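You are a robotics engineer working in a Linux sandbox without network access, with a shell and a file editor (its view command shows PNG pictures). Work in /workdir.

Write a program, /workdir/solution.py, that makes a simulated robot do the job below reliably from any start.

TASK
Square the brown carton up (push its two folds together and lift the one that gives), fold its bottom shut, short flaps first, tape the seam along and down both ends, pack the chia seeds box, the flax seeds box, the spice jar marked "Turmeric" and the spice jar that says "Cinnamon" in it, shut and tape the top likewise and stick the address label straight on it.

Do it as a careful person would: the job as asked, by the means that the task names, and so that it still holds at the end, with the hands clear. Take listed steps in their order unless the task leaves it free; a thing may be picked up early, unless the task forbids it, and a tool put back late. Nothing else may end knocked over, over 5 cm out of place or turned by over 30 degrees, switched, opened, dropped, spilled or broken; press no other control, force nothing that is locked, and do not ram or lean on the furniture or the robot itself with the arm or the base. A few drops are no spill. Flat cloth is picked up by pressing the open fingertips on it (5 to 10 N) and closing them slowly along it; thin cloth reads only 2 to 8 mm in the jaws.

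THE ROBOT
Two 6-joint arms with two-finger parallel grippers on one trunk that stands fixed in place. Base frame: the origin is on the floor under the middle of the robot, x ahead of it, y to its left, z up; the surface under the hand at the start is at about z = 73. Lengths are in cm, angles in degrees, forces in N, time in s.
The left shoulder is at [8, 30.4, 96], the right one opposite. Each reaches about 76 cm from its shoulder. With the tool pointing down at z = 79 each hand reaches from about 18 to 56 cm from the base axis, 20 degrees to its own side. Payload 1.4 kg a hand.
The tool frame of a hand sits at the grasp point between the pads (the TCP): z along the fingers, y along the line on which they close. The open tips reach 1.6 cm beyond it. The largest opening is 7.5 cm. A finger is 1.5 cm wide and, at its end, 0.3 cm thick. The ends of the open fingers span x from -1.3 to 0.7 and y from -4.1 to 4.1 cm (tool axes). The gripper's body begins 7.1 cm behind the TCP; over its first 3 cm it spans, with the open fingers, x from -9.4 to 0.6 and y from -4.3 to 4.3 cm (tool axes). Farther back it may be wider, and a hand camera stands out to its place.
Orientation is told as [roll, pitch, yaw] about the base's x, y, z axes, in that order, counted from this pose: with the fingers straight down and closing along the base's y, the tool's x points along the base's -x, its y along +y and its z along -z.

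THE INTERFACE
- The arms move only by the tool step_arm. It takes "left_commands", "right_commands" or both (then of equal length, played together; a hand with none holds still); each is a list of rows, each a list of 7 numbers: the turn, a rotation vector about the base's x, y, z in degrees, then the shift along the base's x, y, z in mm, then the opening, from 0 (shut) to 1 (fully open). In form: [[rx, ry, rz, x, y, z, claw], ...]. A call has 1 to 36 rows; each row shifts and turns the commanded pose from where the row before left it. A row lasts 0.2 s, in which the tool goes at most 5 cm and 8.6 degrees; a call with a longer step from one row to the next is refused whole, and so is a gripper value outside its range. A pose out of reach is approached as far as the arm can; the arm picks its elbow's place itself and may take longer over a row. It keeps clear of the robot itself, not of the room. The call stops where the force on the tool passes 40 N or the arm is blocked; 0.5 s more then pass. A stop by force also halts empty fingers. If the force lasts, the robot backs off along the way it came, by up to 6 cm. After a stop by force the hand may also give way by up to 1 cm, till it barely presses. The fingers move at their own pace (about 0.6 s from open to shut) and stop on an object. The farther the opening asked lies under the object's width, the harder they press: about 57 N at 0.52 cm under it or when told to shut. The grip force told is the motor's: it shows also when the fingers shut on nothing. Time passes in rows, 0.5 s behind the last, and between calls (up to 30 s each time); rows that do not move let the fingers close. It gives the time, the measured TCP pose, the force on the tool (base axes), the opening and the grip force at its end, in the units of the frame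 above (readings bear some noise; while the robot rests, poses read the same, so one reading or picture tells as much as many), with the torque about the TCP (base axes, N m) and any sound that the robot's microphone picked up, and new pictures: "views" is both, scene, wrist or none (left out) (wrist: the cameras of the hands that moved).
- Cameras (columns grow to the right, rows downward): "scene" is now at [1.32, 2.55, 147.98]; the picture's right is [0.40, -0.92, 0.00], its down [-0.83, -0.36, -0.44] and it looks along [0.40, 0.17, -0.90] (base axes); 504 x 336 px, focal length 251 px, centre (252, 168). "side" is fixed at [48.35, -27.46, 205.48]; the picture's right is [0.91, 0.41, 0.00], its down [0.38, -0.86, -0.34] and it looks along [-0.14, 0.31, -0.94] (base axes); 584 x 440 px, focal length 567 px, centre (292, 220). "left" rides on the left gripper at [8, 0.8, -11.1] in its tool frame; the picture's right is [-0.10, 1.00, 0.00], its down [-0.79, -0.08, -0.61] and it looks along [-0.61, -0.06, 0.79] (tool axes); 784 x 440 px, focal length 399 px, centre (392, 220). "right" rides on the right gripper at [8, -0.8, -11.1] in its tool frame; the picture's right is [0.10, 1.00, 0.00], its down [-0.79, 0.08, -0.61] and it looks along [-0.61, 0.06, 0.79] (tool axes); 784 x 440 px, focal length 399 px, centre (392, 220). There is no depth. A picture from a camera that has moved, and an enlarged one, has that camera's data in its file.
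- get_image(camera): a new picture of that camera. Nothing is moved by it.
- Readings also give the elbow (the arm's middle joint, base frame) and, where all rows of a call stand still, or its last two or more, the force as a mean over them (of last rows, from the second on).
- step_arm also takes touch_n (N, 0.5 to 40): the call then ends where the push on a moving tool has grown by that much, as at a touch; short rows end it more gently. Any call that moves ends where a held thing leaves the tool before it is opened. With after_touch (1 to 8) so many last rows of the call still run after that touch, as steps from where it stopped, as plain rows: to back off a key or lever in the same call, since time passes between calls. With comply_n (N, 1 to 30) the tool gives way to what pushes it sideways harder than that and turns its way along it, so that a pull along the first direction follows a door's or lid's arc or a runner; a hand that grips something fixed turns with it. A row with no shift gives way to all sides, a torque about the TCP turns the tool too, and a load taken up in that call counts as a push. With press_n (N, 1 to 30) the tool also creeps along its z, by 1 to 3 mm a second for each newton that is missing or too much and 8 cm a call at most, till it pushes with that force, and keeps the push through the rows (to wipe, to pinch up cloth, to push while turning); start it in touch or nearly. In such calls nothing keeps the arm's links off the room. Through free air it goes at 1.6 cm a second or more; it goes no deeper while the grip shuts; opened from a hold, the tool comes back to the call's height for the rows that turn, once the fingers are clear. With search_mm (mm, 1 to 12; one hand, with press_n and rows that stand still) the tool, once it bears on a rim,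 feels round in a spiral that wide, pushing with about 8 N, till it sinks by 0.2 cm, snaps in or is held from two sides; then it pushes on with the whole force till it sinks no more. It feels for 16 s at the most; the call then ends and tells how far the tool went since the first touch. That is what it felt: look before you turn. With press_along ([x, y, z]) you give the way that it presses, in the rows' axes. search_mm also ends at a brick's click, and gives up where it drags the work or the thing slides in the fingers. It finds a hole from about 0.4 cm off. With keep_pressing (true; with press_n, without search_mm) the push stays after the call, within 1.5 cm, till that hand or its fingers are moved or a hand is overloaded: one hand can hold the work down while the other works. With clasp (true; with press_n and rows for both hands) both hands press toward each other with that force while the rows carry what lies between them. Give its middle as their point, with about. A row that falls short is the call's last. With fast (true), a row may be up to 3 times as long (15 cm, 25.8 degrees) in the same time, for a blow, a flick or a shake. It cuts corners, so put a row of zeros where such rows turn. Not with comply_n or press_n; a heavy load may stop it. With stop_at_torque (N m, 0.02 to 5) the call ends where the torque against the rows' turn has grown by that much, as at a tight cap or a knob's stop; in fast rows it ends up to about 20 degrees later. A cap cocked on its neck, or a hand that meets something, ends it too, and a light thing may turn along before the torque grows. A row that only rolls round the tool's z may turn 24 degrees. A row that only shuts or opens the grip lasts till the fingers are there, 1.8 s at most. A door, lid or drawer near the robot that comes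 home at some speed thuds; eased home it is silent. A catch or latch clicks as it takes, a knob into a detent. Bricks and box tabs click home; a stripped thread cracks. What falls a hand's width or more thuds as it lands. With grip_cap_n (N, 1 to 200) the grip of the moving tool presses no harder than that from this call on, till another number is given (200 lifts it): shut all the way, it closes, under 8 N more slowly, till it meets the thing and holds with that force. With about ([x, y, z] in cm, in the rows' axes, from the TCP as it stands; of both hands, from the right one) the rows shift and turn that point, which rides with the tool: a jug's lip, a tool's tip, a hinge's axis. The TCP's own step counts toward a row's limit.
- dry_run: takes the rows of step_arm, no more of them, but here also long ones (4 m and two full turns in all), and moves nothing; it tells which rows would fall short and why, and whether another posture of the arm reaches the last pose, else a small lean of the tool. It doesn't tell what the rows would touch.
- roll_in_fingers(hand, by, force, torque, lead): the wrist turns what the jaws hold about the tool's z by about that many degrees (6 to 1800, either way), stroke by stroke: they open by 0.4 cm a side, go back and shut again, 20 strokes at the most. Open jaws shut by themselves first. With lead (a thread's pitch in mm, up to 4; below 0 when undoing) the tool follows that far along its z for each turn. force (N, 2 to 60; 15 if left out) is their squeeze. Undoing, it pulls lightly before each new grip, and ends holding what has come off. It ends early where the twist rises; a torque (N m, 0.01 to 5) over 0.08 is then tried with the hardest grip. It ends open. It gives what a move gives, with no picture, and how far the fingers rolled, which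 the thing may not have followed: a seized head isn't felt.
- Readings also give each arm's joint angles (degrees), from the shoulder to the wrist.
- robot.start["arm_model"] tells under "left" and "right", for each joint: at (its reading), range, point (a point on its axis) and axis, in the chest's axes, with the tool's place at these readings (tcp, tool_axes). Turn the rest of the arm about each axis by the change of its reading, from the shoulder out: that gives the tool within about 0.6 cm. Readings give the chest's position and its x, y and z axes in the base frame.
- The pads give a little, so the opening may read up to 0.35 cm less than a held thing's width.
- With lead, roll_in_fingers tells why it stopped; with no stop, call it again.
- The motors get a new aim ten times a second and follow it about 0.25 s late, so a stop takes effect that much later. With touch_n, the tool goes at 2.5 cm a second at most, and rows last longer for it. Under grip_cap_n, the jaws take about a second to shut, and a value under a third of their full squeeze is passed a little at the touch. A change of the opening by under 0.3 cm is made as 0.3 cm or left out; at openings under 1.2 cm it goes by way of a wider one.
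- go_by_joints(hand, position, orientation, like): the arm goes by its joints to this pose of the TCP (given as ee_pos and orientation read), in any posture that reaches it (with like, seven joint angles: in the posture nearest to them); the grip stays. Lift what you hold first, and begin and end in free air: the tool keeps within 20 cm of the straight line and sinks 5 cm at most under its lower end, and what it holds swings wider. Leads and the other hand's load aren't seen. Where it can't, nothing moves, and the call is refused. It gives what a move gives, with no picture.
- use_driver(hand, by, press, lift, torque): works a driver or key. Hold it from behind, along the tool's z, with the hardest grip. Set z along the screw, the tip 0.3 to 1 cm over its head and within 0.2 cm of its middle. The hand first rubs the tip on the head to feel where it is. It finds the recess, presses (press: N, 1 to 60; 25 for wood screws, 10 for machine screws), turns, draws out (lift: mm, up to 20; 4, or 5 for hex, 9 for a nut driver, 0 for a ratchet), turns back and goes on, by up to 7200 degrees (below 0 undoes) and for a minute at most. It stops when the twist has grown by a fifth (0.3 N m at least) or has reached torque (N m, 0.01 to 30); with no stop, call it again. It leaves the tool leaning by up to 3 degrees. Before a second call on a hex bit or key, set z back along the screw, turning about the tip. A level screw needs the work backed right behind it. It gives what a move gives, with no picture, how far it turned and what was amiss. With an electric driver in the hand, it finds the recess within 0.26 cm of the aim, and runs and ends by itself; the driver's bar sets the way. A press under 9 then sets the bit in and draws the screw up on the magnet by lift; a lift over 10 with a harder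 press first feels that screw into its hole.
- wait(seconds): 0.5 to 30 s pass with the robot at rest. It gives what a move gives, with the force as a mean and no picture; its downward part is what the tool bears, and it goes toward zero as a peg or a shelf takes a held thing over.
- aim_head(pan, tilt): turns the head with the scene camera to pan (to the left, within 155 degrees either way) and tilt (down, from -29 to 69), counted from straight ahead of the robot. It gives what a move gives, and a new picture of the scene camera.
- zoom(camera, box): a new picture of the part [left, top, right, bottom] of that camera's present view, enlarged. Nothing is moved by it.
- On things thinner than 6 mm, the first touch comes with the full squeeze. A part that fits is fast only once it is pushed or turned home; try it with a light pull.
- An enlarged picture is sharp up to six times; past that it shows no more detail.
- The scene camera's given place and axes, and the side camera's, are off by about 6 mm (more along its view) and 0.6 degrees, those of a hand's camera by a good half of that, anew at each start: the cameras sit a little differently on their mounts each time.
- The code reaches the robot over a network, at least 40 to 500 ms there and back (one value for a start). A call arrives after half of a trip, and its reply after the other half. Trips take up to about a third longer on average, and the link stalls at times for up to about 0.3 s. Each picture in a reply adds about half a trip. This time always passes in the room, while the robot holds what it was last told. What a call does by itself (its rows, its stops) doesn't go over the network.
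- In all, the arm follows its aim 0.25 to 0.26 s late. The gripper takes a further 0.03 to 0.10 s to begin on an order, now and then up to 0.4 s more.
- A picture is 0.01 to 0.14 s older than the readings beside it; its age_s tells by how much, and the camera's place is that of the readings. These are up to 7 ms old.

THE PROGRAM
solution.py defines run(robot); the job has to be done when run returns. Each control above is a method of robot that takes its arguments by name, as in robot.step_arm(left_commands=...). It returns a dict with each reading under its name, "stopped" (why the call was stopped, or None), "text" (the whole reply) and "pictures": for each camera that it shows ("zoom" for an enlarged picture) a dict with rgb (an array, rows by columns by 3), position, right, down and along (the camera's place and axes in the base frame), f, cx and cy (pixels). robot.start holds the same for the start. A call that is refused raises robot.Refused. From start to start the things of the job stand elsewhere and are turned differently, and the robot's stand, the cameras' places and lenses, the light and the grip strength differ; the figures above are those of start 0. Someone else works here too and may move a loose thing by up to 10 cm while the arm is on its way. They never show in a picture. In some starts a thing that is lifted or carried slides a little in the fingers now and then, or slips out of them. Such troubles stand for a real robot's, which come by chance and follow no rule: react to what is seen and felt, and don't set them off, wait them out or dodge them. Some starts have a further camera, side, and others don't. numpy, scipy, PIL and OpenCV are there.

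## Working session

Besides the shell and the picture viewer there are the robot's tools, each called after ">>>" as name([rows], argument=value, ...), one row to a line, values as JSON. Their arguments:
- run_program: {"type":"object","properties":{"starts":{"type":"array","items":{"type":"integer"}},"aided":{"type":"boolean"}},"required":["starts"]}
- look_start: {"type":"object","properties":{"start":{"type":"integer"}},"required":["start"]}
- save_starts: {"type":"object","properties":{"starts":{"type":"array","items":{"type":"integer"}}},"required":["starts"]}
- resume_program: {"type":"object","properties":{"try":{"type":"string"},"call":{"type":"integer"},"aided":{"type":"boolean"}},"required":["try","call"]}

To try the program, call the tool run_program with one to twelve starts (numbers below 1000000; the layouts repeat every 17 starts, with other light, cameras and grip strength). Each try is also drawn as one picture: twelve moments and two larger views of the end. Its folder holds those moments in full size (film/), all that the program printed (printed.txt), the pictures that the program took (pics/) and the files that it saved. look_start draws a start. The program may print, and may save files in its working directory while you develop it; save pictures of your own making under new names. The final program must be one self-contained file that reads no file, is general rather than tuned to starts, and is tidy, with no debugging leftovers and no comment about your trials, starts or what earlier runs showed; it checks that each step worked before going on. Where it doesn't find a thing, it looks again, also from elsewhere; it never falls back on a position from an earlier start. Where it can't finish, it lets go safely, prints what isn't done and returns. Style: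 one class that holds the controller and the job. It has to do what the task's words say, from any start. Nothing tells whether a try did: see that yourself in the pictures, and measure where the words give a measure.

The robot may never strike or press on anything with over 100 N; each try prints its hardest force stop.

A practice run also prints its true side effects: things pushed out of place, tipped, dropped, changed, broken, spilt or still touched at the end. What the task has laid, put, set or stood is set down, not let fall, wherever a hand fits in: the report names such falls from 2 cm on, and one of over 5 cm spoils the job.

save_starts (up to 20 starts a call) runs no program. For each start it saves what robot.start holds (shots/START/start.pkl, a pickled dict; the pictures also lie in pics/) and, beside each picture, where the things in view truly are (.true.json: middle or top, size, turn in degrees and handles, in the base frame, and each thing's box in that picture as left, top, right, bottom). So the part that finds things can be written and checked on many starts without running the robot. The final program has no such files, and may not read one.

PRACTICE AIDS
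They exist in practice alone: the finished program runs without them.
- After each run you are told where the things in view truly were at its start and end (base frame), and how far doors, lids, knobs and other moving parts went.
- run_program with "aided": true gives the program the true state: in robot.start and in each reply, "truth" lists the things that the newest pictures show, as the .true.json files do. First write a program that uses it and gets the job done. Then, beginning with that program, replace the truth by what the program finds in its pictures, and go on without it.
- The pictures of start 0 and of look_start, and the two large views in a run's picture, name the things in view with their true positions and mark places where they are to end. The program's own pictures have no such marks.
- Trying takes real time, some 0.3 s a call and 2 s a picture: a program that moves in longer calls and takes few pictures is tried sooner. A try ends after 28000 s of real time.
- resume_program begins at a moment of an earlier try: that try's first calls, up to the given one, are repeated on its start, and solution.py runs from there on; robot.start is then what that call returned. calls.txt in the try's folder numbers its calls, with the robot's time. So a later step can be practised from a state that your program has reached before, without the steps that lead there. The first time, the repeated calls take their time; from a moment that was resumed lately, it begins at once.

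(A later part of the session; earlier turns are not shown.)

```bash
cd /workdir && ls -la . src exp tools
```

```text
.:
total 96
drwxr-xr-x 11 agent agent  4096 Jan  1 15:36 .
drwxr-xr-x 22 root  root   4096 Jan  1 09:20 ..
drwxr-xr-x  2 agent agent  4096 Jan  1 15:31 __pycache__
drwxr-xr-x  2 agent agent  4096 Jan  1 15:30 exp
-rwxr-xr-x  1 agent agent   223 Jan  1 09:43 last
-rw-r--r--  1 agent agent 12706 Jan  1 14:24 lib.py
-rwxr-xr-x  1 agent agent   514 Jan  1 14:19 mk
drwxr-xr-x  2 agent agent  4096 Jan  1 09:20 pics
drwxr-xr-x 49 agent agent  4096 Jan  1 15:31 runs
drwxr-xr-x 19 agent agent  4096 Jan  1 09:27 shots
-rw-r--r--  1 agent agent 13639 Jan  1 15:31 solution.py
drwxr-xr-x  2 agent agent  4096 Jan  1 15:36 src
drwxr-xr-x  3 agent agent  4096 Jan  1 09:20 start0
drwxr-xr-x  2 agent agent  4096 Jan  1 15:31 tools
drwxr-xr-x  2 agent agent  4096 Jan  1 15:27 view

exp:
total 112
drwxr-xr-x  2 agent agent 4096 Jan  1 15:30 .
drwxr-xr-x 11 agent agent 4096 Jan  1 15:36 ..
-rw-r--r--  1 agent agent  972 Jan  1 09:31 e1.py
-rw-r--r--  1 agent agent 1456 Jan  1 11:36 e10.py
-rw-r--r--  1 agent agent 1444 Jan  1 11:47 e11.py
-rw-r--r--  1 agent agent 1594 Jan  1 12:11 e12.py
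-rw-r--r--  1 agent agent 1234 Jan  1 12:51 e13.py
-rw-r--r--  1 agent agent 1529 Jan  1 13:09 e14.py
-rw-r--r--  1 agent agent 1279 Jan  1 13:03 e15.py
-rw-r--r--  1 agent agent 1755 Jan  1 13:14 e16.py
-rw-r--r--  1 agent agent 2552 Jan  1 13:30 e17.py
-rw-r--r--  1 agent agent  832 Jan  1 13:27 e18.py
-rw-r--r--  1 agent agent 2706 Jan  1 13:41 e19.py
-rw-r--r--  1 agent agent 1019 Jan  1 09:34 e2.py
-rw-r--r--  1 agent agent 1061 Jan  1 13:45 e20.py
-rw-r--r--  1 agent agent 1088 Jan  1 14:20 e21.py
-rw-r--r--  1 agent agent 2450 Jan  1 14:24 e22.py
-rw-r--r--  1 agent agent  998 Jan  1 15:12 e23.py
-rw-r--r--  1 agent agent  914 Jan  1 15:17 e24.py
-rw-r--r--  1 agent agent 1111 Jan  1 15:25 e25.py
-rw-r--r--  1 agent agent  933 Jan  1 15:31 e26.py
-rw-r--r--  1 agent agent 1436 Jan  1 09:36 e3.py
-rw-r--r--  1 agent agent 1254 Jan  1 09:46 e4.py
-rw-r--r--  1 agent agent  618 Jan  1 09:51 e5.py
-rw-r--r--  1 agent agent 1540 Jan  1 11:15 e6.py
-rw-r--r--  1 agent agent  683 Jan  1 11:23 e7.py
-rw-r--r--  1 agent agent 1669 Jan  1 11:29 e8.py
-rw-r--r--  1 agent agent 1633 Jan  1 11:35 e9.py

src:
total 40
drwxr-xr-x  2 agent agent  4096 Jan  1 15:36 .
drwxr-xr-x 11 agent agent  4096 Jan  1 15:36 ..
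-rw-r--r--  1 agent agent  9881 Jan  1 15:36 a_geometry.py
-rw-r--r--  1 agent agent 14440 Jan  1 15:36 c_control.py
-rw-r--r--  1 agent agent  3180 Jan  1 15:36 d_capture.py

tools:
total 56
drwxr-xr-x  2 agent agent 4096 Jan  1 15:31 .
drwxr-xr-x 11 agent agent 4096 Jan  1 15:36 ..
-rw-r--r--  1 agent agent  715 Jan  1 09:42 c3.py
-rw-r--r--  1 agent agent 3992 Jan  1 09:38 cal1.py
-rw-r--r--  1 agent agent 3150 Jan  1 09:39 cal2.py
-rw-r--r--  1 agent agent 3431 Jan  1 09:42 cal3.py
-rw-r--r--  1 agent agent  909 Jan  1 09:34 g1.py
-rw-r--r--  1 agent agent  934 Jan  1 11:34 gs.py
-rw-r--r--  1 agent agent  765 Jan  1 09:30 kin0.py
-rw-r--r--  1 agent agent 1735 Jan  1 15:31 mock.py
-rw-r--r--  1 agent agent  768 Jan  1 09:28 mont.py
-rw-r--r--  1 agent agent 1254 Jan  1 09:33 ortho.py
-rw-r--r--  1 agent agent  531 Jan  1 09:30 t1.py
-rw-r--r--  1 agent agent  609 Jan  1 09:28 tab.py
```

```bash
cd /workdir && cat src/a_geometry.py
```

```text
"""Squares up a flat carton, tapes its bottom, packs it, tapes its top and labels it.

Lengths are in cm, angles in degrees and forces in N. Poses are 4 x 4 matrices in the base frame.
"""
import copy
import itertools
import math

import cv2
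import numpy as np
from scipy.optimize import least_squares
from scipy.spatial.transform import Rotation

X, Y, Z = np.eye(3)
SIDE = {'left': 1, 'right': -1}
OTHER = {'left': 'right', 'right': 'left'}
TABLE = 73.0

# ---------------------------------------------------------------- the arms

LOWER = np.array([-148., -88, 2, -88, 2, -118])
UPPER = np.array([173., 118, 175, 88, 178, 118])
STIFFNESS = np.array([80., 80, 80, 10, 10, 10]) * 100 * math.pi / 180  # N cm per degree
DOWN = np.diag([-1., 1, -1])
FULL_OPENING = 7.5
TIP = 1.6  # from the TCP to the fingers' ends

# Balls that fill a finger (x, z, radius; the tip first) and the rest of a hand (x, y, z, radius).
FINGER_BALLS = np.array([
    (-.55, 1.45, .15), (.45, 1.45, .15), (-1.6, .3, .3), (.3, .3, .35), (-2.6, -.9, .45), (.1, -.9, .5),
    (-3.7, -2.1, .6), (-.2, -2.3, .8), (-4.9, -3.4, .8), (-.7, -4.2, 1.3), (-6.6, -5.1, 1.), (-.8, -5.8, 1.4),
    (-8.4, -6.2, 1.1), (-3.4, -4.8, 1.4), (-5.3, -5.7, 1.4)])
HAND_BALLS = np.array(
    [(x, y, -7.4, 1.3) for x in (-8.1, -5.6, -3.2, -.7) for y in (-3, 0, 3)]
    + [(-4.4, 0, -11, 3.), (-4.4, 0, -14, 3.), (-8, 0, -10, 1.6)]
    + [(x, 0, -12.3, .6) for x in (0, 2, 4, 6)] + [(8.6, 0, -12, 1.9)])


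class Trouble(Exception):
    """A step did not work out."""


def unit(v):
    v = np.asarray(v, float)
    return v / np.linalg.norm(v, axis=-1, keepdims=True)


def sin(angle):
    return np.sin(np.radians(angle))


def cos(angle):
    return np.cos(np.radians(angle))


def wrap(angle, period=360):
    return (angle + period / 2) % period - period / 2


def pose(rotation=np.eye(3), position=(0, 0, 0)):
    rotation, position = np.asarray(rotation, float), np.asarray(position, float)
    result = np.zeros(np.broadcast_shapes(rotation.shape[:-2], position.shape[:-1]) + (4, 4))
    result[..., :3, :3], result[..., :3, 3], result[..., 3, 3] = rotation, position, 1
    return result


def shift(offset):
    return pose(position=offset)


def spin(vector):
    """The rotation matrices of rotation vectors."""
    vector = np.asarray(vector, float)
    return Rotation.from_rotvec(vector.reshape(-1, 3), degrees=True).as_matrix().reshape(vector.shape + (3,))


def turn(axis, angle, about=(0, 0, 0)):
    rotation = spin(np.multiply.outer(angle, axis))
    return pose(rotation, about - rotation @ np.asarray(about, float))


def standing(x, y, yaw, z=TABLE):
    return shift(np.stack(np.broadcast_arrays(x, y, z), -1)) @ turn(Z, yaw)


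def yaw_of(frame):
    return np.degrees(np.arctan2(frame[..., 1, 0], frame[..., 0, 0]))


def apply(frame, points):
    """Points (n, 3) or one point, taken from a frame (or many) to its parent."""
    points = np.asarray(points, float)
    if points.ndim == 1:
        return frame[..., :3, :3] @ points + frame[..., :3, 3]
    return points @ np.swapaxes(frame[..., :3, :3], -1, -2) + frame[..., None, :3, 3]


def between(first, second):
    """The rotation vectors that turn the first poses into the second."""
    change = second[..., :3, :3] @ np.swapaxes(first[..., :3, :3], -1, -2)
    return Rotation.from_matrix(change.reshape(-1, 3, 3)).as_rotvec(degrees=True).reshape(change.shape[:-1])


def tool(along, camera_side, tip):
    """The pose of a hand whose fingers point along a direction and end at a point."""
    z = unit(along)
    y = unit(np.cross(z, camera_side))
    return pose(np.stack(np.broadcast_arrays(np.cross(y, z), y, z), -1), tip - TIP * z)


def grid(*ranges):
    """All combinations of the values, as one array for each range."""
    return [values.ravel() for values in np.meshgrid(*ranges, indexing='ij')]


def forward(hand, angles):
    """The tool's pose, and a point on each joint's axis and the axis itself."""
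    side = SIDE[hand]
    q1, q2, q3, q4, q5, q6 = np.moveaxis(np.asarray(angles, float), -1, 0)[..., None]
    out = cos(q1) * X - side * sin(q1) * Y
    across = np.cross(Z, out)

    def pitched(angle):
        return cos(angle) * out + sin(angle) * Z

    base = np.array([6, 30 * side, 96]) + 0 * out
    shoulder = base + 2 * out
    elbow = shoulder + 26.4 * pitched(90 - q2)
    wrist = elbow + 24.5 * pitched(90 - q2 - q3) + 6 * pitched(180 - q2 - q3)
    link, up = pitched(90 - q2 - q3 - q4), pitched(180 - q2 - q3 - q4)
    swivel = wrist + 7.4 * link
    z = sin(q5) * link - side * cos(q5) * across
    x = -cos(q6) * up + side * sin(q6) * np.cross(z, up)
    frame = pose(np.stack([x, np.cross(z, x), z], -1), swivel + 16.63 * z + 4.4 * x)
    points = np.stack([base, shoulder, elbow, wrist, swivel, swivel], -2)
    axes = np.stack([-side * Z + 0 * out, across, across, across, side * up, -side * z], -2)
    return frame, points, axes


def inverse(hand, frame):
    """Joint angles for tool poses, and by how many cm the arm could still stretch."""
    side = SIDE[hand]
    x, z = frame[..., :3, 0], frame[..., :3, 2]
    swivel = frame[..., :3, 3] - 16.63 * z - 4.4 * x - (6, 30 * side, 96)
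    out = unit(swivel * (1, 1, 0))
    across = np.cross(Z, out)
    sideways = (z * across).sum(-1)
    link = unit(z - across * sideways[..., None] + 1e-9 * out)
    wrist = swivel - 7.4 * link
    radius, height = (wrist * out).sum(-1) - 2, wrist[..., 2]
    span, forearm = np.hypot(radius, height), math.hypot(24.5, 6)
    upper = np.arctan2(height, radius) + np.arccos(np.clip((26.4**2 + span**2 - forearm**2) / (52.8 * span), -1, 1))
    lower = np.arctan2(height - 26.4 * np.sin(upper), radius - 26.4 * np.cos(upper)) - math.atan2(6, 24.5)
    under = np.cross(across, link)
    angles = np.degrees(np.stack([
        -side * np.arctan2(out[..., 1], out[..., 0]), math.pi / 2 - upper, upper - lower,
        lower - np.arctan2(link[..., 2], (link * out).sum(-1)),
        math.pi / 2 + side * np.arcsin(np.clip(sideways, -1, 1)),
        -side * np.arctan2((x * np.cross(z, under)).sum(-1), (x * under).sum(-1))], -1))
    angles[..., 3] = wrap(angles[..., 3])
    return angles, 26.4 + forearm - span


def joint_torques(hand, angles, wrench):
    """The joints' torques (N cm) for a force and a torque about the TCP."""
    frame, points, axes = forward(hand, angles)
    lever = frame[..., None, :3, 3] - points
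    return (axes * (np.cross(lever, wrench[..., None, :3]) + wrench[..., None, 3:])).sum(-1)


def own_weight(hand, angles):
    """The torques (N m) of the arm's weight on its joints."""
    frame, points, axes = forward(hand, angles)
    centres = np.stack([points[..., 1:3, :].mean(-2), points[..., 2:4, :].mean(-2), points[..., 3:5, :].mean(-2),
                        apply(frame, (-3.5, 0, -10))], -2)
    borne = np.array([[0, 0, 0, 0], [1, 1, 1, 1], [0, 1, 1, 1], [0, 0, 1, 1], [0, 0, 0, 1], [0, 0, 0, 1]])
    lever = (borne * (.144, .096, .07, .085))[..., None] * (centres[..., None, :, :] - points[..., None, :])
    return (axes * np.cross(lever.sum(-2), -Z)).sum(-1)


def arm_balls(hand, angles, opening, load):
    """Centres and radii of balls that fill an arm: fingertips first, then hand, load and links."""
    frame, points, axes = forward(hand, angles)
    local = [(x, side * (opening / 2 + r), z, r) for x, z, r in FINGER_BALLS for side in (1, -1)]
    local = np.vstack([local, HAND_BALLS, load])
    shoulder, elbow, wrist, swivel = (points[..., k, :] for k in (1, 2, 3, 4))
    crook = elbow + unit(np.cross(wrist - elbow, axes[..., 1, :]) + .245 * (wrist - elbow)) * 5
    links = [swivel, swivel + 5 * SIDE[hand] * axes[..., 4, :]]
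    links += [wrist + (crook - wrist) * t for t in (0, .2, .4, .6, .8, 1)]
    links += [elbow + (shoulder - elbow) * t for t in (0, .25, .5, .75)]
    radii = [3.6, 4, 4.2, 4.2, 4.2, 4.2, 4.4, 4.8, 5.5, 4.6, 4.6, 4.8]
    return np.concatenate([apply(frame, local[:, :3]), np.stack(links, -2)], -2), np.r_[local[:, 3], radii]


def box(frame, low, high):
    """A box as (pose of its centre, half sizes)."""
    low, high = np.asarray(low, float), np.asarray(high, float)
    return frame @ shift((low + high) / 2), abs(high - low) / 2


def box_distance(points, solid):
    frame, half = solid
    beyond = abs((points - frame[:3, 3]) @ frame[:3, :3]) - half
    return np.linalg.norm(np.maximum(beyond, 0), axis=-1) + np.minimum(beyond.max(-1), 0)


def corners(solid):
    return apply(solid[0], np.array(list(itertools.product((-1, 1), repeat=3))) * solid[1])


# ---------------------------------------------------------------- pictures

def project(picture, points):
    """Column and row at which points show, counted from the first pixel's centre."""
    offset = np.asarray(points, float) - picture['position']
    depth = offset @ picture['along']
    return np.stack([picture['cx'] - .5 + picture['f'] * (offset @ picture['right']) / depth,
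                     picture['cy'] - .5 + picture['f'] * (offset @ picture['down']) / depth], -1)


def rays(picture, pixels):
    pixels = (np.asarray(pixels, float) + .5 - (picture['cx'], picture['cy'])) / picture['f']
    return picture['along'] + pixels[..., :1] * picture['right'] + pixels[..., 1:] * picture['down']


def on_level(picture, pixels, height):
    """The points at a height that show at these pixels."""
    ray = rays(picture, pixels)
    return picture['position'] + ray * ((height - picture['position'][2]) / ray[..., 2])[..., None]


def camera_pose(picture):
    return pose(np.stack([picture['right'], picture['down'], picture['along']], -1), picture['position'])


def seen_from(picture, frame):
    return dict(picture, right=frame[:3, 0], down=frame[:3, 1], along=frame[:3, 2], position=frame[:3, 3])


def sample(image, pixels):
    pixels = pixels.astype(np.float32)
    return cv2.remap(image, pixels[..., 0], pixels[..., 1], cv2.INTER_LINEAR)
```

```bash
cd /workdir && cat src/c_control.py src/d_capture.py
```

```text
class CartonPacker:
    """Controls the two arms and does the job."""

    def __init__(self, robot):
        self.robot = robot
        self.reading = robot.start
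        self.random = np.random.default_rng(0)
        self.heard = ''
        # What the calibration finds: joint offsets, the joints' give under load and the base's shift.
        self.errors = {hand: np.zeros(12) for hand in SIDE}
        self.head_error = np.eye(4)
        self.head = None
        # What each arm was last told: as the controller knows it, and as pose and wrench in the room.
        self.told = {hand: self.read_pose(hand) for hand in SIDE}
        self.aim = {hand: (self.hand_pose(hand), np.zeros(6)) for hand in SIDE}
        self.opening = {hand: self.reading[hand + '_gripper_width'] for hand in SIDE}
        self.load = {hand: None for hand in SIDE}
        # Obstacles by name, each a list of boxes.
        self.solids = {
            'table': [box(np.eye(4), (10, -120, 50), (150, 120, TABLE))],
            'robot': [box(np.eye(4), (-30, -45, 80), (14, 45, 88)), box(np.eye(4), (-14, -5, 88), (0, 5, 145)),
                      box(np.eye(4), (-14, -11, 139), (7, 11, 160))],
            'room': [box(np.eye(4), (-30, 68, 50), (150, 120, 200)), box(np.eye(4), (80, -120, 50), (150, 120, 200))],
            'unknown': [box(np.eye(4), (10, -120, 50), (150, 120, 83)), box(np.eye(4), (62, -12, 50), (99, 60, 105))]}
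        self.carton = None
        self.things = {}

    # ------------------------------------------------------------ readings and kinematics

    def call(self, name, **arguments):
        reply = getattr(self.robot, name)(**arguments)
        if 'left_ee_pos' in reply:
            self.reading = reply
        self.heard += ''.join(line for line in reply['text'].splitlines() if line.startswith('heard'))
        return reply

    def read_pose(self, hand):
        rotation = Rotation.from_euler('xyz', self.reading[hand + '_orientation'], degrees=True).as_matrix()
        return pose(rotation @ DOWN, self.reading[hand + '_ee_pos'])

    @staticmethod
    def joint_error(hand, angles, errors):
        return errors[:6] + np.r_[0, errors[6:9], 0, 0] * own_weight(hand, angles)

    def hand_angles(self, hand):
        angles = inverse(hand, self.read_pose(hand))[0]
        return angles + self.joint_error(hand, angles, self.errors[hand])

    def pose_at(self, hand, angles):
        return shift(self.errors[hand][9:]) @ forward(hand, angles)[0]

    def hand_pose(self, hand):
        """Where the hand truly is."""
        return self.pose_at(hand, self.hand_angles(hand))

    def fingertip(self, hand):
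        return apply(self.hand_pose(hand), TIP * Z)

    def width(self, hand):
        return self.reading[hand + '_gripper_width']

    def solve(self, hand, frames):
        """True joint angles for poses, and their margin to the limits and to full stretch in degrees."""
        angles, slack = inverse(hand, shift(-self.errors[hand][9:]) @ frames)
        read = angles - self.errors[hand][:6]
        margin = np.minimum(read - LOWER - (0, 0, 0, 0, 6, 0), UPPER - (0, 0, 0, 0, 6, 0) - read).min(-1)
        return angles, np.minimum(margin, 8 * slack)

    def aimed_angles(self, hand):
        return self.solve(hand, self.aim[hand][0])[0]

    # ------------------------------------------------------------ keeping clear

    def balls(self, hand, angles=None, opening=None):
        angles = self.aimed_angles(hand) if angles is None else angles
        opening = self.opening[hand] if opening is None else opening
        load = self.load[hand]['balls'] if self.load[hand] else np.zeros((0, 4))
        centres, radii = arm_balls(hand, angles, opening, load)
        return centres + self.errors[hand][9:], radii

    def obstacles(self, without=()):
        solids = dict(self.solids)
        if self.carton:
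            solids.update({name: [panel] for name, panel in carton_panels(self.carton).items()})
        return [solid for name, group in solids.items() if name not in without for solid in group]

    def clearance(self, hand, angles, obstacles, opening=None, tips=0, other=None):
        """The room around an arm in each posture; so many balls from each fingertip up do not count.

        other holds the other arm's balls, as it stands if left out; () leaves that arm out.
        """
        centres, radii = self.balls(hand, angles, opening)
        centres, radii = centres[..., 2 * tips:, :], radii[2 * tips:]
        room = np.full(centres.shape[:-2], 9.)
        flat = centres.reshape(-1, 3)
        low, high = flat.min(0) - 9, flat.max(0) + 9
        for solid in obstacles:
            extent = corners(solid)
            if (extent.max(0) > low).all() and (extent.min(0) < high).all():
                room = np.minimum(room, (box_distance(centres[..., :-1, :], solid) - radii[:-1]).min(-1))
        other = self.balls(OTHER[hand]) if other is None else other
        own = (centres[..., -3:, :], radii[-3:] - 1)
        pairs = [(centres[..., :-12, :], radii[:-12], *own)] + ([(centres, radii, *other)] if other else [])
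        for mine, my_radii, theirs, their_radii in pairs:
            square = ((mine**2).sum(-1)[..., :, None] + (theirs**2).sum(-1)[..., None, :]
                      - 2 * mine @ np.swapaxes(theirs, -1, -2))
            gaps = np.sqrt(np.maximum(square, 0)) - my_radii[:, None] - their_radii
            room = np.minimum(room, gaps.min((-1, -2)) - .5)
        return room

    def rate(self, hand, candidates, obstacles, **options):
        """How comfortably the arm passes each row of poses: below 0 it cannot, 1 is ample."""
        angles, margin = self.solve(hand, candidates)
        jump = abs(np.diff(angles, axis=1)).max((1, 2), initial=0)
        rating = np.minimum(np.minimum((margin.min(1) - 1) / 8, (100 - jump) / 20), 1.)
        hopeful = np.flatnonzero(rating > -.5)
        for part in np.array_split(hopeful, len(hopeful) * candidates.shape[1] // 1500 + 1):
            if len(part):
                room = self.clearance(hand, angles[part], obstacles, **options).min(1)
                rating[part] = np.minimum(rating[part], room / 1.2)
        return rating

    def choose(self, what, rating, cost=0, least=-.15):
        """The index of the best of the rated ways to do something."""
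        best = int(np.argmax(np.where(rating > least, rating - cost, rating - 1000)))
        if rating[best] <= least:
            raise Trouble('found no way to ' + what)
        return best

    def plan(self, hand, start, goal, obstacles):
        """Joint angles at the corners of a free way (two trees of postures grown towards each other)."""
        weights = np.array([.7, .7, .6, .4, .35, .25])
        ends = np.array([start, goal])
        end_room = self.clearance(hand, ends, obstacles) - .25

        def free(a, b):
            steps = int(np.linalg.norm((b - a) * weights) / 1.2) + 2
            way = a + (b - a) * np.linspace(0, 1, steps)[:, None]
            from_ends = np.linalg.norm((way[:, None] - ends) * weights, axis=-1)
            needed = np.minimum((end_room + .12 * np.maximum(from_ends - 2, 0)).min(1), 2.5)
            return (self.clearance(hand, way, obstacles) >= needed).all()

        way = [start, goal] if free(start, goal) else None
        trees = [[[start]], [[goal]]]
        low, high = LOWER + self.errors[hand][:6] + 8, UPPER + self.errors[hand][:6] - 8
        for attempt in range(1500):
            if way:
                break
            grown, met = trees[attempt % 2], trees[1 - attempt % 2]
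            spread = self.random.uniform(8, 50)
            wish = start + (goal - start) * self.random.uniform() + self.random.normal(0, spread, 6) + (0, -10, 0, 0, 0, 0)
            wish = np.clip(wish, low + (0, 0, 15, 0, 8, 0), high - (0, 0, 0, 0, 8, 0))
            branch = min(grown, key=lambda b: np.linalg.norm((b[-1] - wish) * weights))
            wish = branch[-1] + (wish - branch[-1]) * min(1, 35 / np.linalg.norm((wish - branch[-1]) * weights))
            if free(branch[-1], wish):
                grown.append(branch + [wish])
                for twig in sorted(met, key=lambda b: np.linalg.norm((b[-1] - wish) * weights))[:2]:
                    if free(wish, twig[-1]):
                        way = (grown[-1] + twig[::-1])[::-1 if attempt % 2 else 1]
                        break
        if not way:
            raise Trouble(f'found no free way for the {hand} arm')
        for _ in range(12 if len(way) > 2 else 0):
            a, b = np.sort(self.random.uniform(-.5, len(way) - .5, 2)).clip(0, len(way) - 1)
            first, last = (way[int(t)] + (way[math.ceil(t)] - way[int(t)]) * (t % 1) for t in (a, b))
            if math.ceil(b) - int(a) > 1 and free(first, last):
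                way = way[:math.ceil(a)] + [first, last] + way[int(b) + 1:]
        return way

    # ------------------------------------------------------------ moving

    def follow(self, ways, step=2., hold=1, openings=None, **options):
        """Leads hands through waypoints, each a pose or (pose, wrench that the hand exerts about its TCP).

        The joints are soft, so a wrench is made by aiming each joint as far beyond its place as it will give.
        """
        traces = {hand: [self.aim[hand]] for hand in ways}
        for waypoints in zip(*ways.values()):
            legs, count = {}, 1
            for hand, waypoint in zip(ways, waypoints):
                first, pushed = traces[hand][-1]
                last, push = waypoint if isinstance(waypoint, tuple) else (waypoint, np.zeros(6))
                turned, moved = between(first, last), last[:3, 3] - first[:3, 3]
                legs[hand] = first, pushed, turned, moved, push - pushed
                effort = np.linalg.norm((push - pushed) * (1, 1, 1, .05, .05, .05))
                count = max(count, math.ceil(np.linalg.norm(moved) / step + effort / 2.5 - 1e-6),
                            math.ceil(np.linalg.norm(turned) / min(7, 3 + 2 * step) + effort / 5 - 1e-6))
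            for hand, (first, pushed, turned, moved, more) in legs.items():
                traces[hand] += [(pose(spin(turned * t) @ first[:3, :3], first[:3, 3] + moved * t), pushed + more * t)
                                 for t in np.arange(1, count + 1) / count]
        self.opening.update(openings or {})
        targets = {hand: self.commands(hand, trace[1:] + trace[-1:] * hold) for hand, trace in traces.items()}
        reply = self.send(targets, options)
        self.aim.update({hand: trace[-1] for hand, trace in traces.items()})
        return reply

    def commands(self, hand, trace):
        """The poses to tell the controller so that the hand takes the poses and exerts the wrenches."""
        frames, wrenches = np.array([t[0] for t in trace]), np.array([t[1] for t in trace])
        angles, margin = self.solve(hand, frames)
        if margin.min() < -10:
            raise Trouble(f'the {hand} arm cannot reach that far')
        if self.load[hand]:
            lift = self.load[hand]['weight'] * Z
            wrenches[:, :3] += lift
            wrenches[:, 3:] += np.cross(frames[:, :3, :3] @ self.load[hand]['centre'], lift)
        angles = angles + joint_torques(hand, angles, wrenches) / STIFFNESS \
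            - self.joint_error(hand, angles, self.errors[hand])
        return forward(hand, np.clip(angles, LOWER + (.5, .5, 16, .5, 2, .5), UPPER - (.5, .5, .5, .5, 2, .5)))[0]

    def send(self, targets, options):
        """Turns the poses into rows and plays them."""
        moves = {}
        for hand, frames in targets.items():
            before = np.concatenate([self.told[hand][None], frames[:-1]])
            moves[hand] = np.hstack([between(before, frames), 10 * (frames - before)[:, :3, 3]])
        splits = np.max([np.maximum(np.linalg.norm(move[:, :3], axis=1) / 8.4, np.linalg.norm(move[:, 3:], axis=1) / 49)
                         for move in moves.values()], 0).astype(int) + 1
        rows = {hand: [[*row, min(1., self.opening[hand] / FULL_OPENING)]
                       for row in np.repeat(move / splits[:, None], splits, 0).round(5).tolist()]
                for hand, move in moves.items()}
        total = int(splits.sum())
        for part in np.array_split(np.arange(total), math.ceil(total / 36)):
            reply = self.call('step_arm', **{hand + '_commands': rows[hand][part[0]:part[-1] + 1] for hand in rows},
                              **options)
            if reply['stopped'] or 'out of reach' in reply['text']:
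                for hand in rows:
                    self.told[hand], self.aim[hand] = self.read_pose(hand), (self.hand_pose(hand), np.zeros(6))
                raise Trouble('an arm was stopped: ' + str(reply['stopped'] or 'out of reach'))
        self.told.update({hand: frames[-1] for hand, frames in targets.items()})
        return reply

    def move(self, hand, *waypoints, opening=None, **options):
        return self.follow({hand: waypoints}, openings=None if opening is None else {hand: opening}, **options)

    def grip(self, hand, opening, hold=3, **options):
        return self.move(hand, self.aim[hand], opening=opening, hold=hold, **options)

    def travel(self, hand, goal, opening=None, without=(), **options):
        """Takes a hand to a pose round all that is in its way."""
        if opening is not None and abs(opening - self.opening[hand]) > .05:
            self.grip(hand, opening, hold=1)
        angles = self.solve(hand, goal)[0]
        way = self.plan(hand, self.aimed_angles(hand), angles, self.obstacles(without))
        frames = []
        for a, b in zip(way, way[1:]):
            fine = self.pose_at(hand, a + (b - a) * np.linspace(0, 1, 12)[:, None])
            count = max(np.linalg.norm(np.diff(fine[:, :3, 3], axis=0), axis=1).sum() / 3.4,
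                        np.linalg.norm(between(fine[:-1], fine[1:]), axis=1).sum() / 6, abs(b - a).max() / 7)
            if count > .01:
                speeds = np.r_[.5, np.ones(math.ceil(count) - 1), .5]
                frames += list(self.pose_at(hand, a + (b - a) * (np.cumsum(speeds) / speeds.sum())[:, None]))
        return self.move(hand, *frames, goal, step=4.5, **options)

    def park(self, *hands):
        for hand in hands or SIDE:
            goal = standing(20, 55 * SIDE[hand], 60 * SIDE[hand], 100) @ pose(DOWN)
            if not np.allclose(goal, self.aim[hand][0], atol=.01):
                self.travel(hand, goal, hold=0)

    def photo(self, points, scale=3):
        """An enlarged picture of the head camera that shows the points, put together from tiles."""
        height, width = self.head['rgb'].shape[:2]
        size, tile = np.array([width, height]), np.array([width, height]) // scale
        pixels = project(self.head, points)
        low, high = np.clip(pixels.min(0) - 2, 0, size), np.clip(pixels.max(0) + 2, 0, size)
        counts = np.maximum(np.ceil((high - low - 2) / (tile - 2)), 1).astype(int)
        extent = np.minimum(counts * (tile - 2) + 2, size)
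        origin = np.clip((low + high - extent) / 2, 0, size - extent).astype(int)
        picture = dict(self.head, rgb=np.zeros((*(extent[::-1] * scale), 3), np.uint8), f=self.head['f'] * scale,
                       cx=(self.head['cx'] - origin[0]) * scale, cy=(self.head['cy'] - origin[1]) * scale)
        for index in itertools.product(*map(range, counts)):
            corner = origin + np.minimum(index * (tile - 2), extent - tile)
            part = self.call('zoom', camera='scene', box=[*corner.tolist(), *(corner + tile).tolist()])
            part = part['pictures']['zoom']
            k = picture['f'] / part['f']
            warp = [[k, 0, picture['cx'] - .5 - k * (part['cx'] - .5)], [0, k, picture['cy'] - .5 - k * (part['cy'] - .5)]]
            cv2.warpAffine(np.ascontiguousarray(part['rgb']), np.array(warp), picture['rgb'].shape[1::-1],
                           picture['rgb'], borderMode=cv2.BORDER_TRANSPARENT)
        return seen_from(picture, camera_pose(picture) @ self.head_error)

    def overview(self):
        return self.photo(corners(box(np.eye(4), (17, -72, TABLE), (72, 54, TABLE + 4))))

    def hand_views(self, hand, target, count=8):
        """Pictures of the table around a point from the hand's camera in many different postures."""
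        n = 6000
        along = unit(self.random.uniform((-.1, -1.2, -1), (1.3, 1.2, -1), (n, 3)))
        tips = target + self.random.uniform((-20, -16, 14), (8, 16, 27), (n, 3))
        frames = tool(along, self.random.normal(size=(n, 3)) * (1, 1, 0), tips)
        eye, gaze = apply(frames, (8, 0, -11)), frames[:, :3, :3] @ unit((-.45, 0, .9))
        spot = eye + gaze * ((TABLE - eye[:, 2]) / np.minimum(gaze[:, 2], -.1))[:, None]
        frames = frames[(gaze[:, 2] < -.68) & (np.linalg.norm(spot - target, axis=1) < 10) & (eye[:, 2] > 94)]
        angles, margin = self.solve(hand, frames)
        angles = angles[margin > 8]
        angles = angles[self.clearance(hand, angles, self.obstacles()) > 3.5]
        chosen = [0]
        while len(chosen) < count:
            apart = np.linalg.norm((angles[:, None] - angles[chosen]) * (1, 1, 1, 1, 1, .5), axis=-1)
            chosen.append(int(apart.min(1).argmax()))
        views = []
        while chosen:
            nearest = min(chosen, key=lambda k: abs(angles[k] - self.aimed_angles(hand)).max())
            chosen.remove(nearest)
            reply = self.travel(hand, self.pose_at(hand, angles[nearest]), FULL_OPENING, hold=2, views='wrist')
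            views.append(dict(reply['pictures'][hand], hand=hand, read=self.read_pose(hand)))
        self.park(hand)
        return views
```

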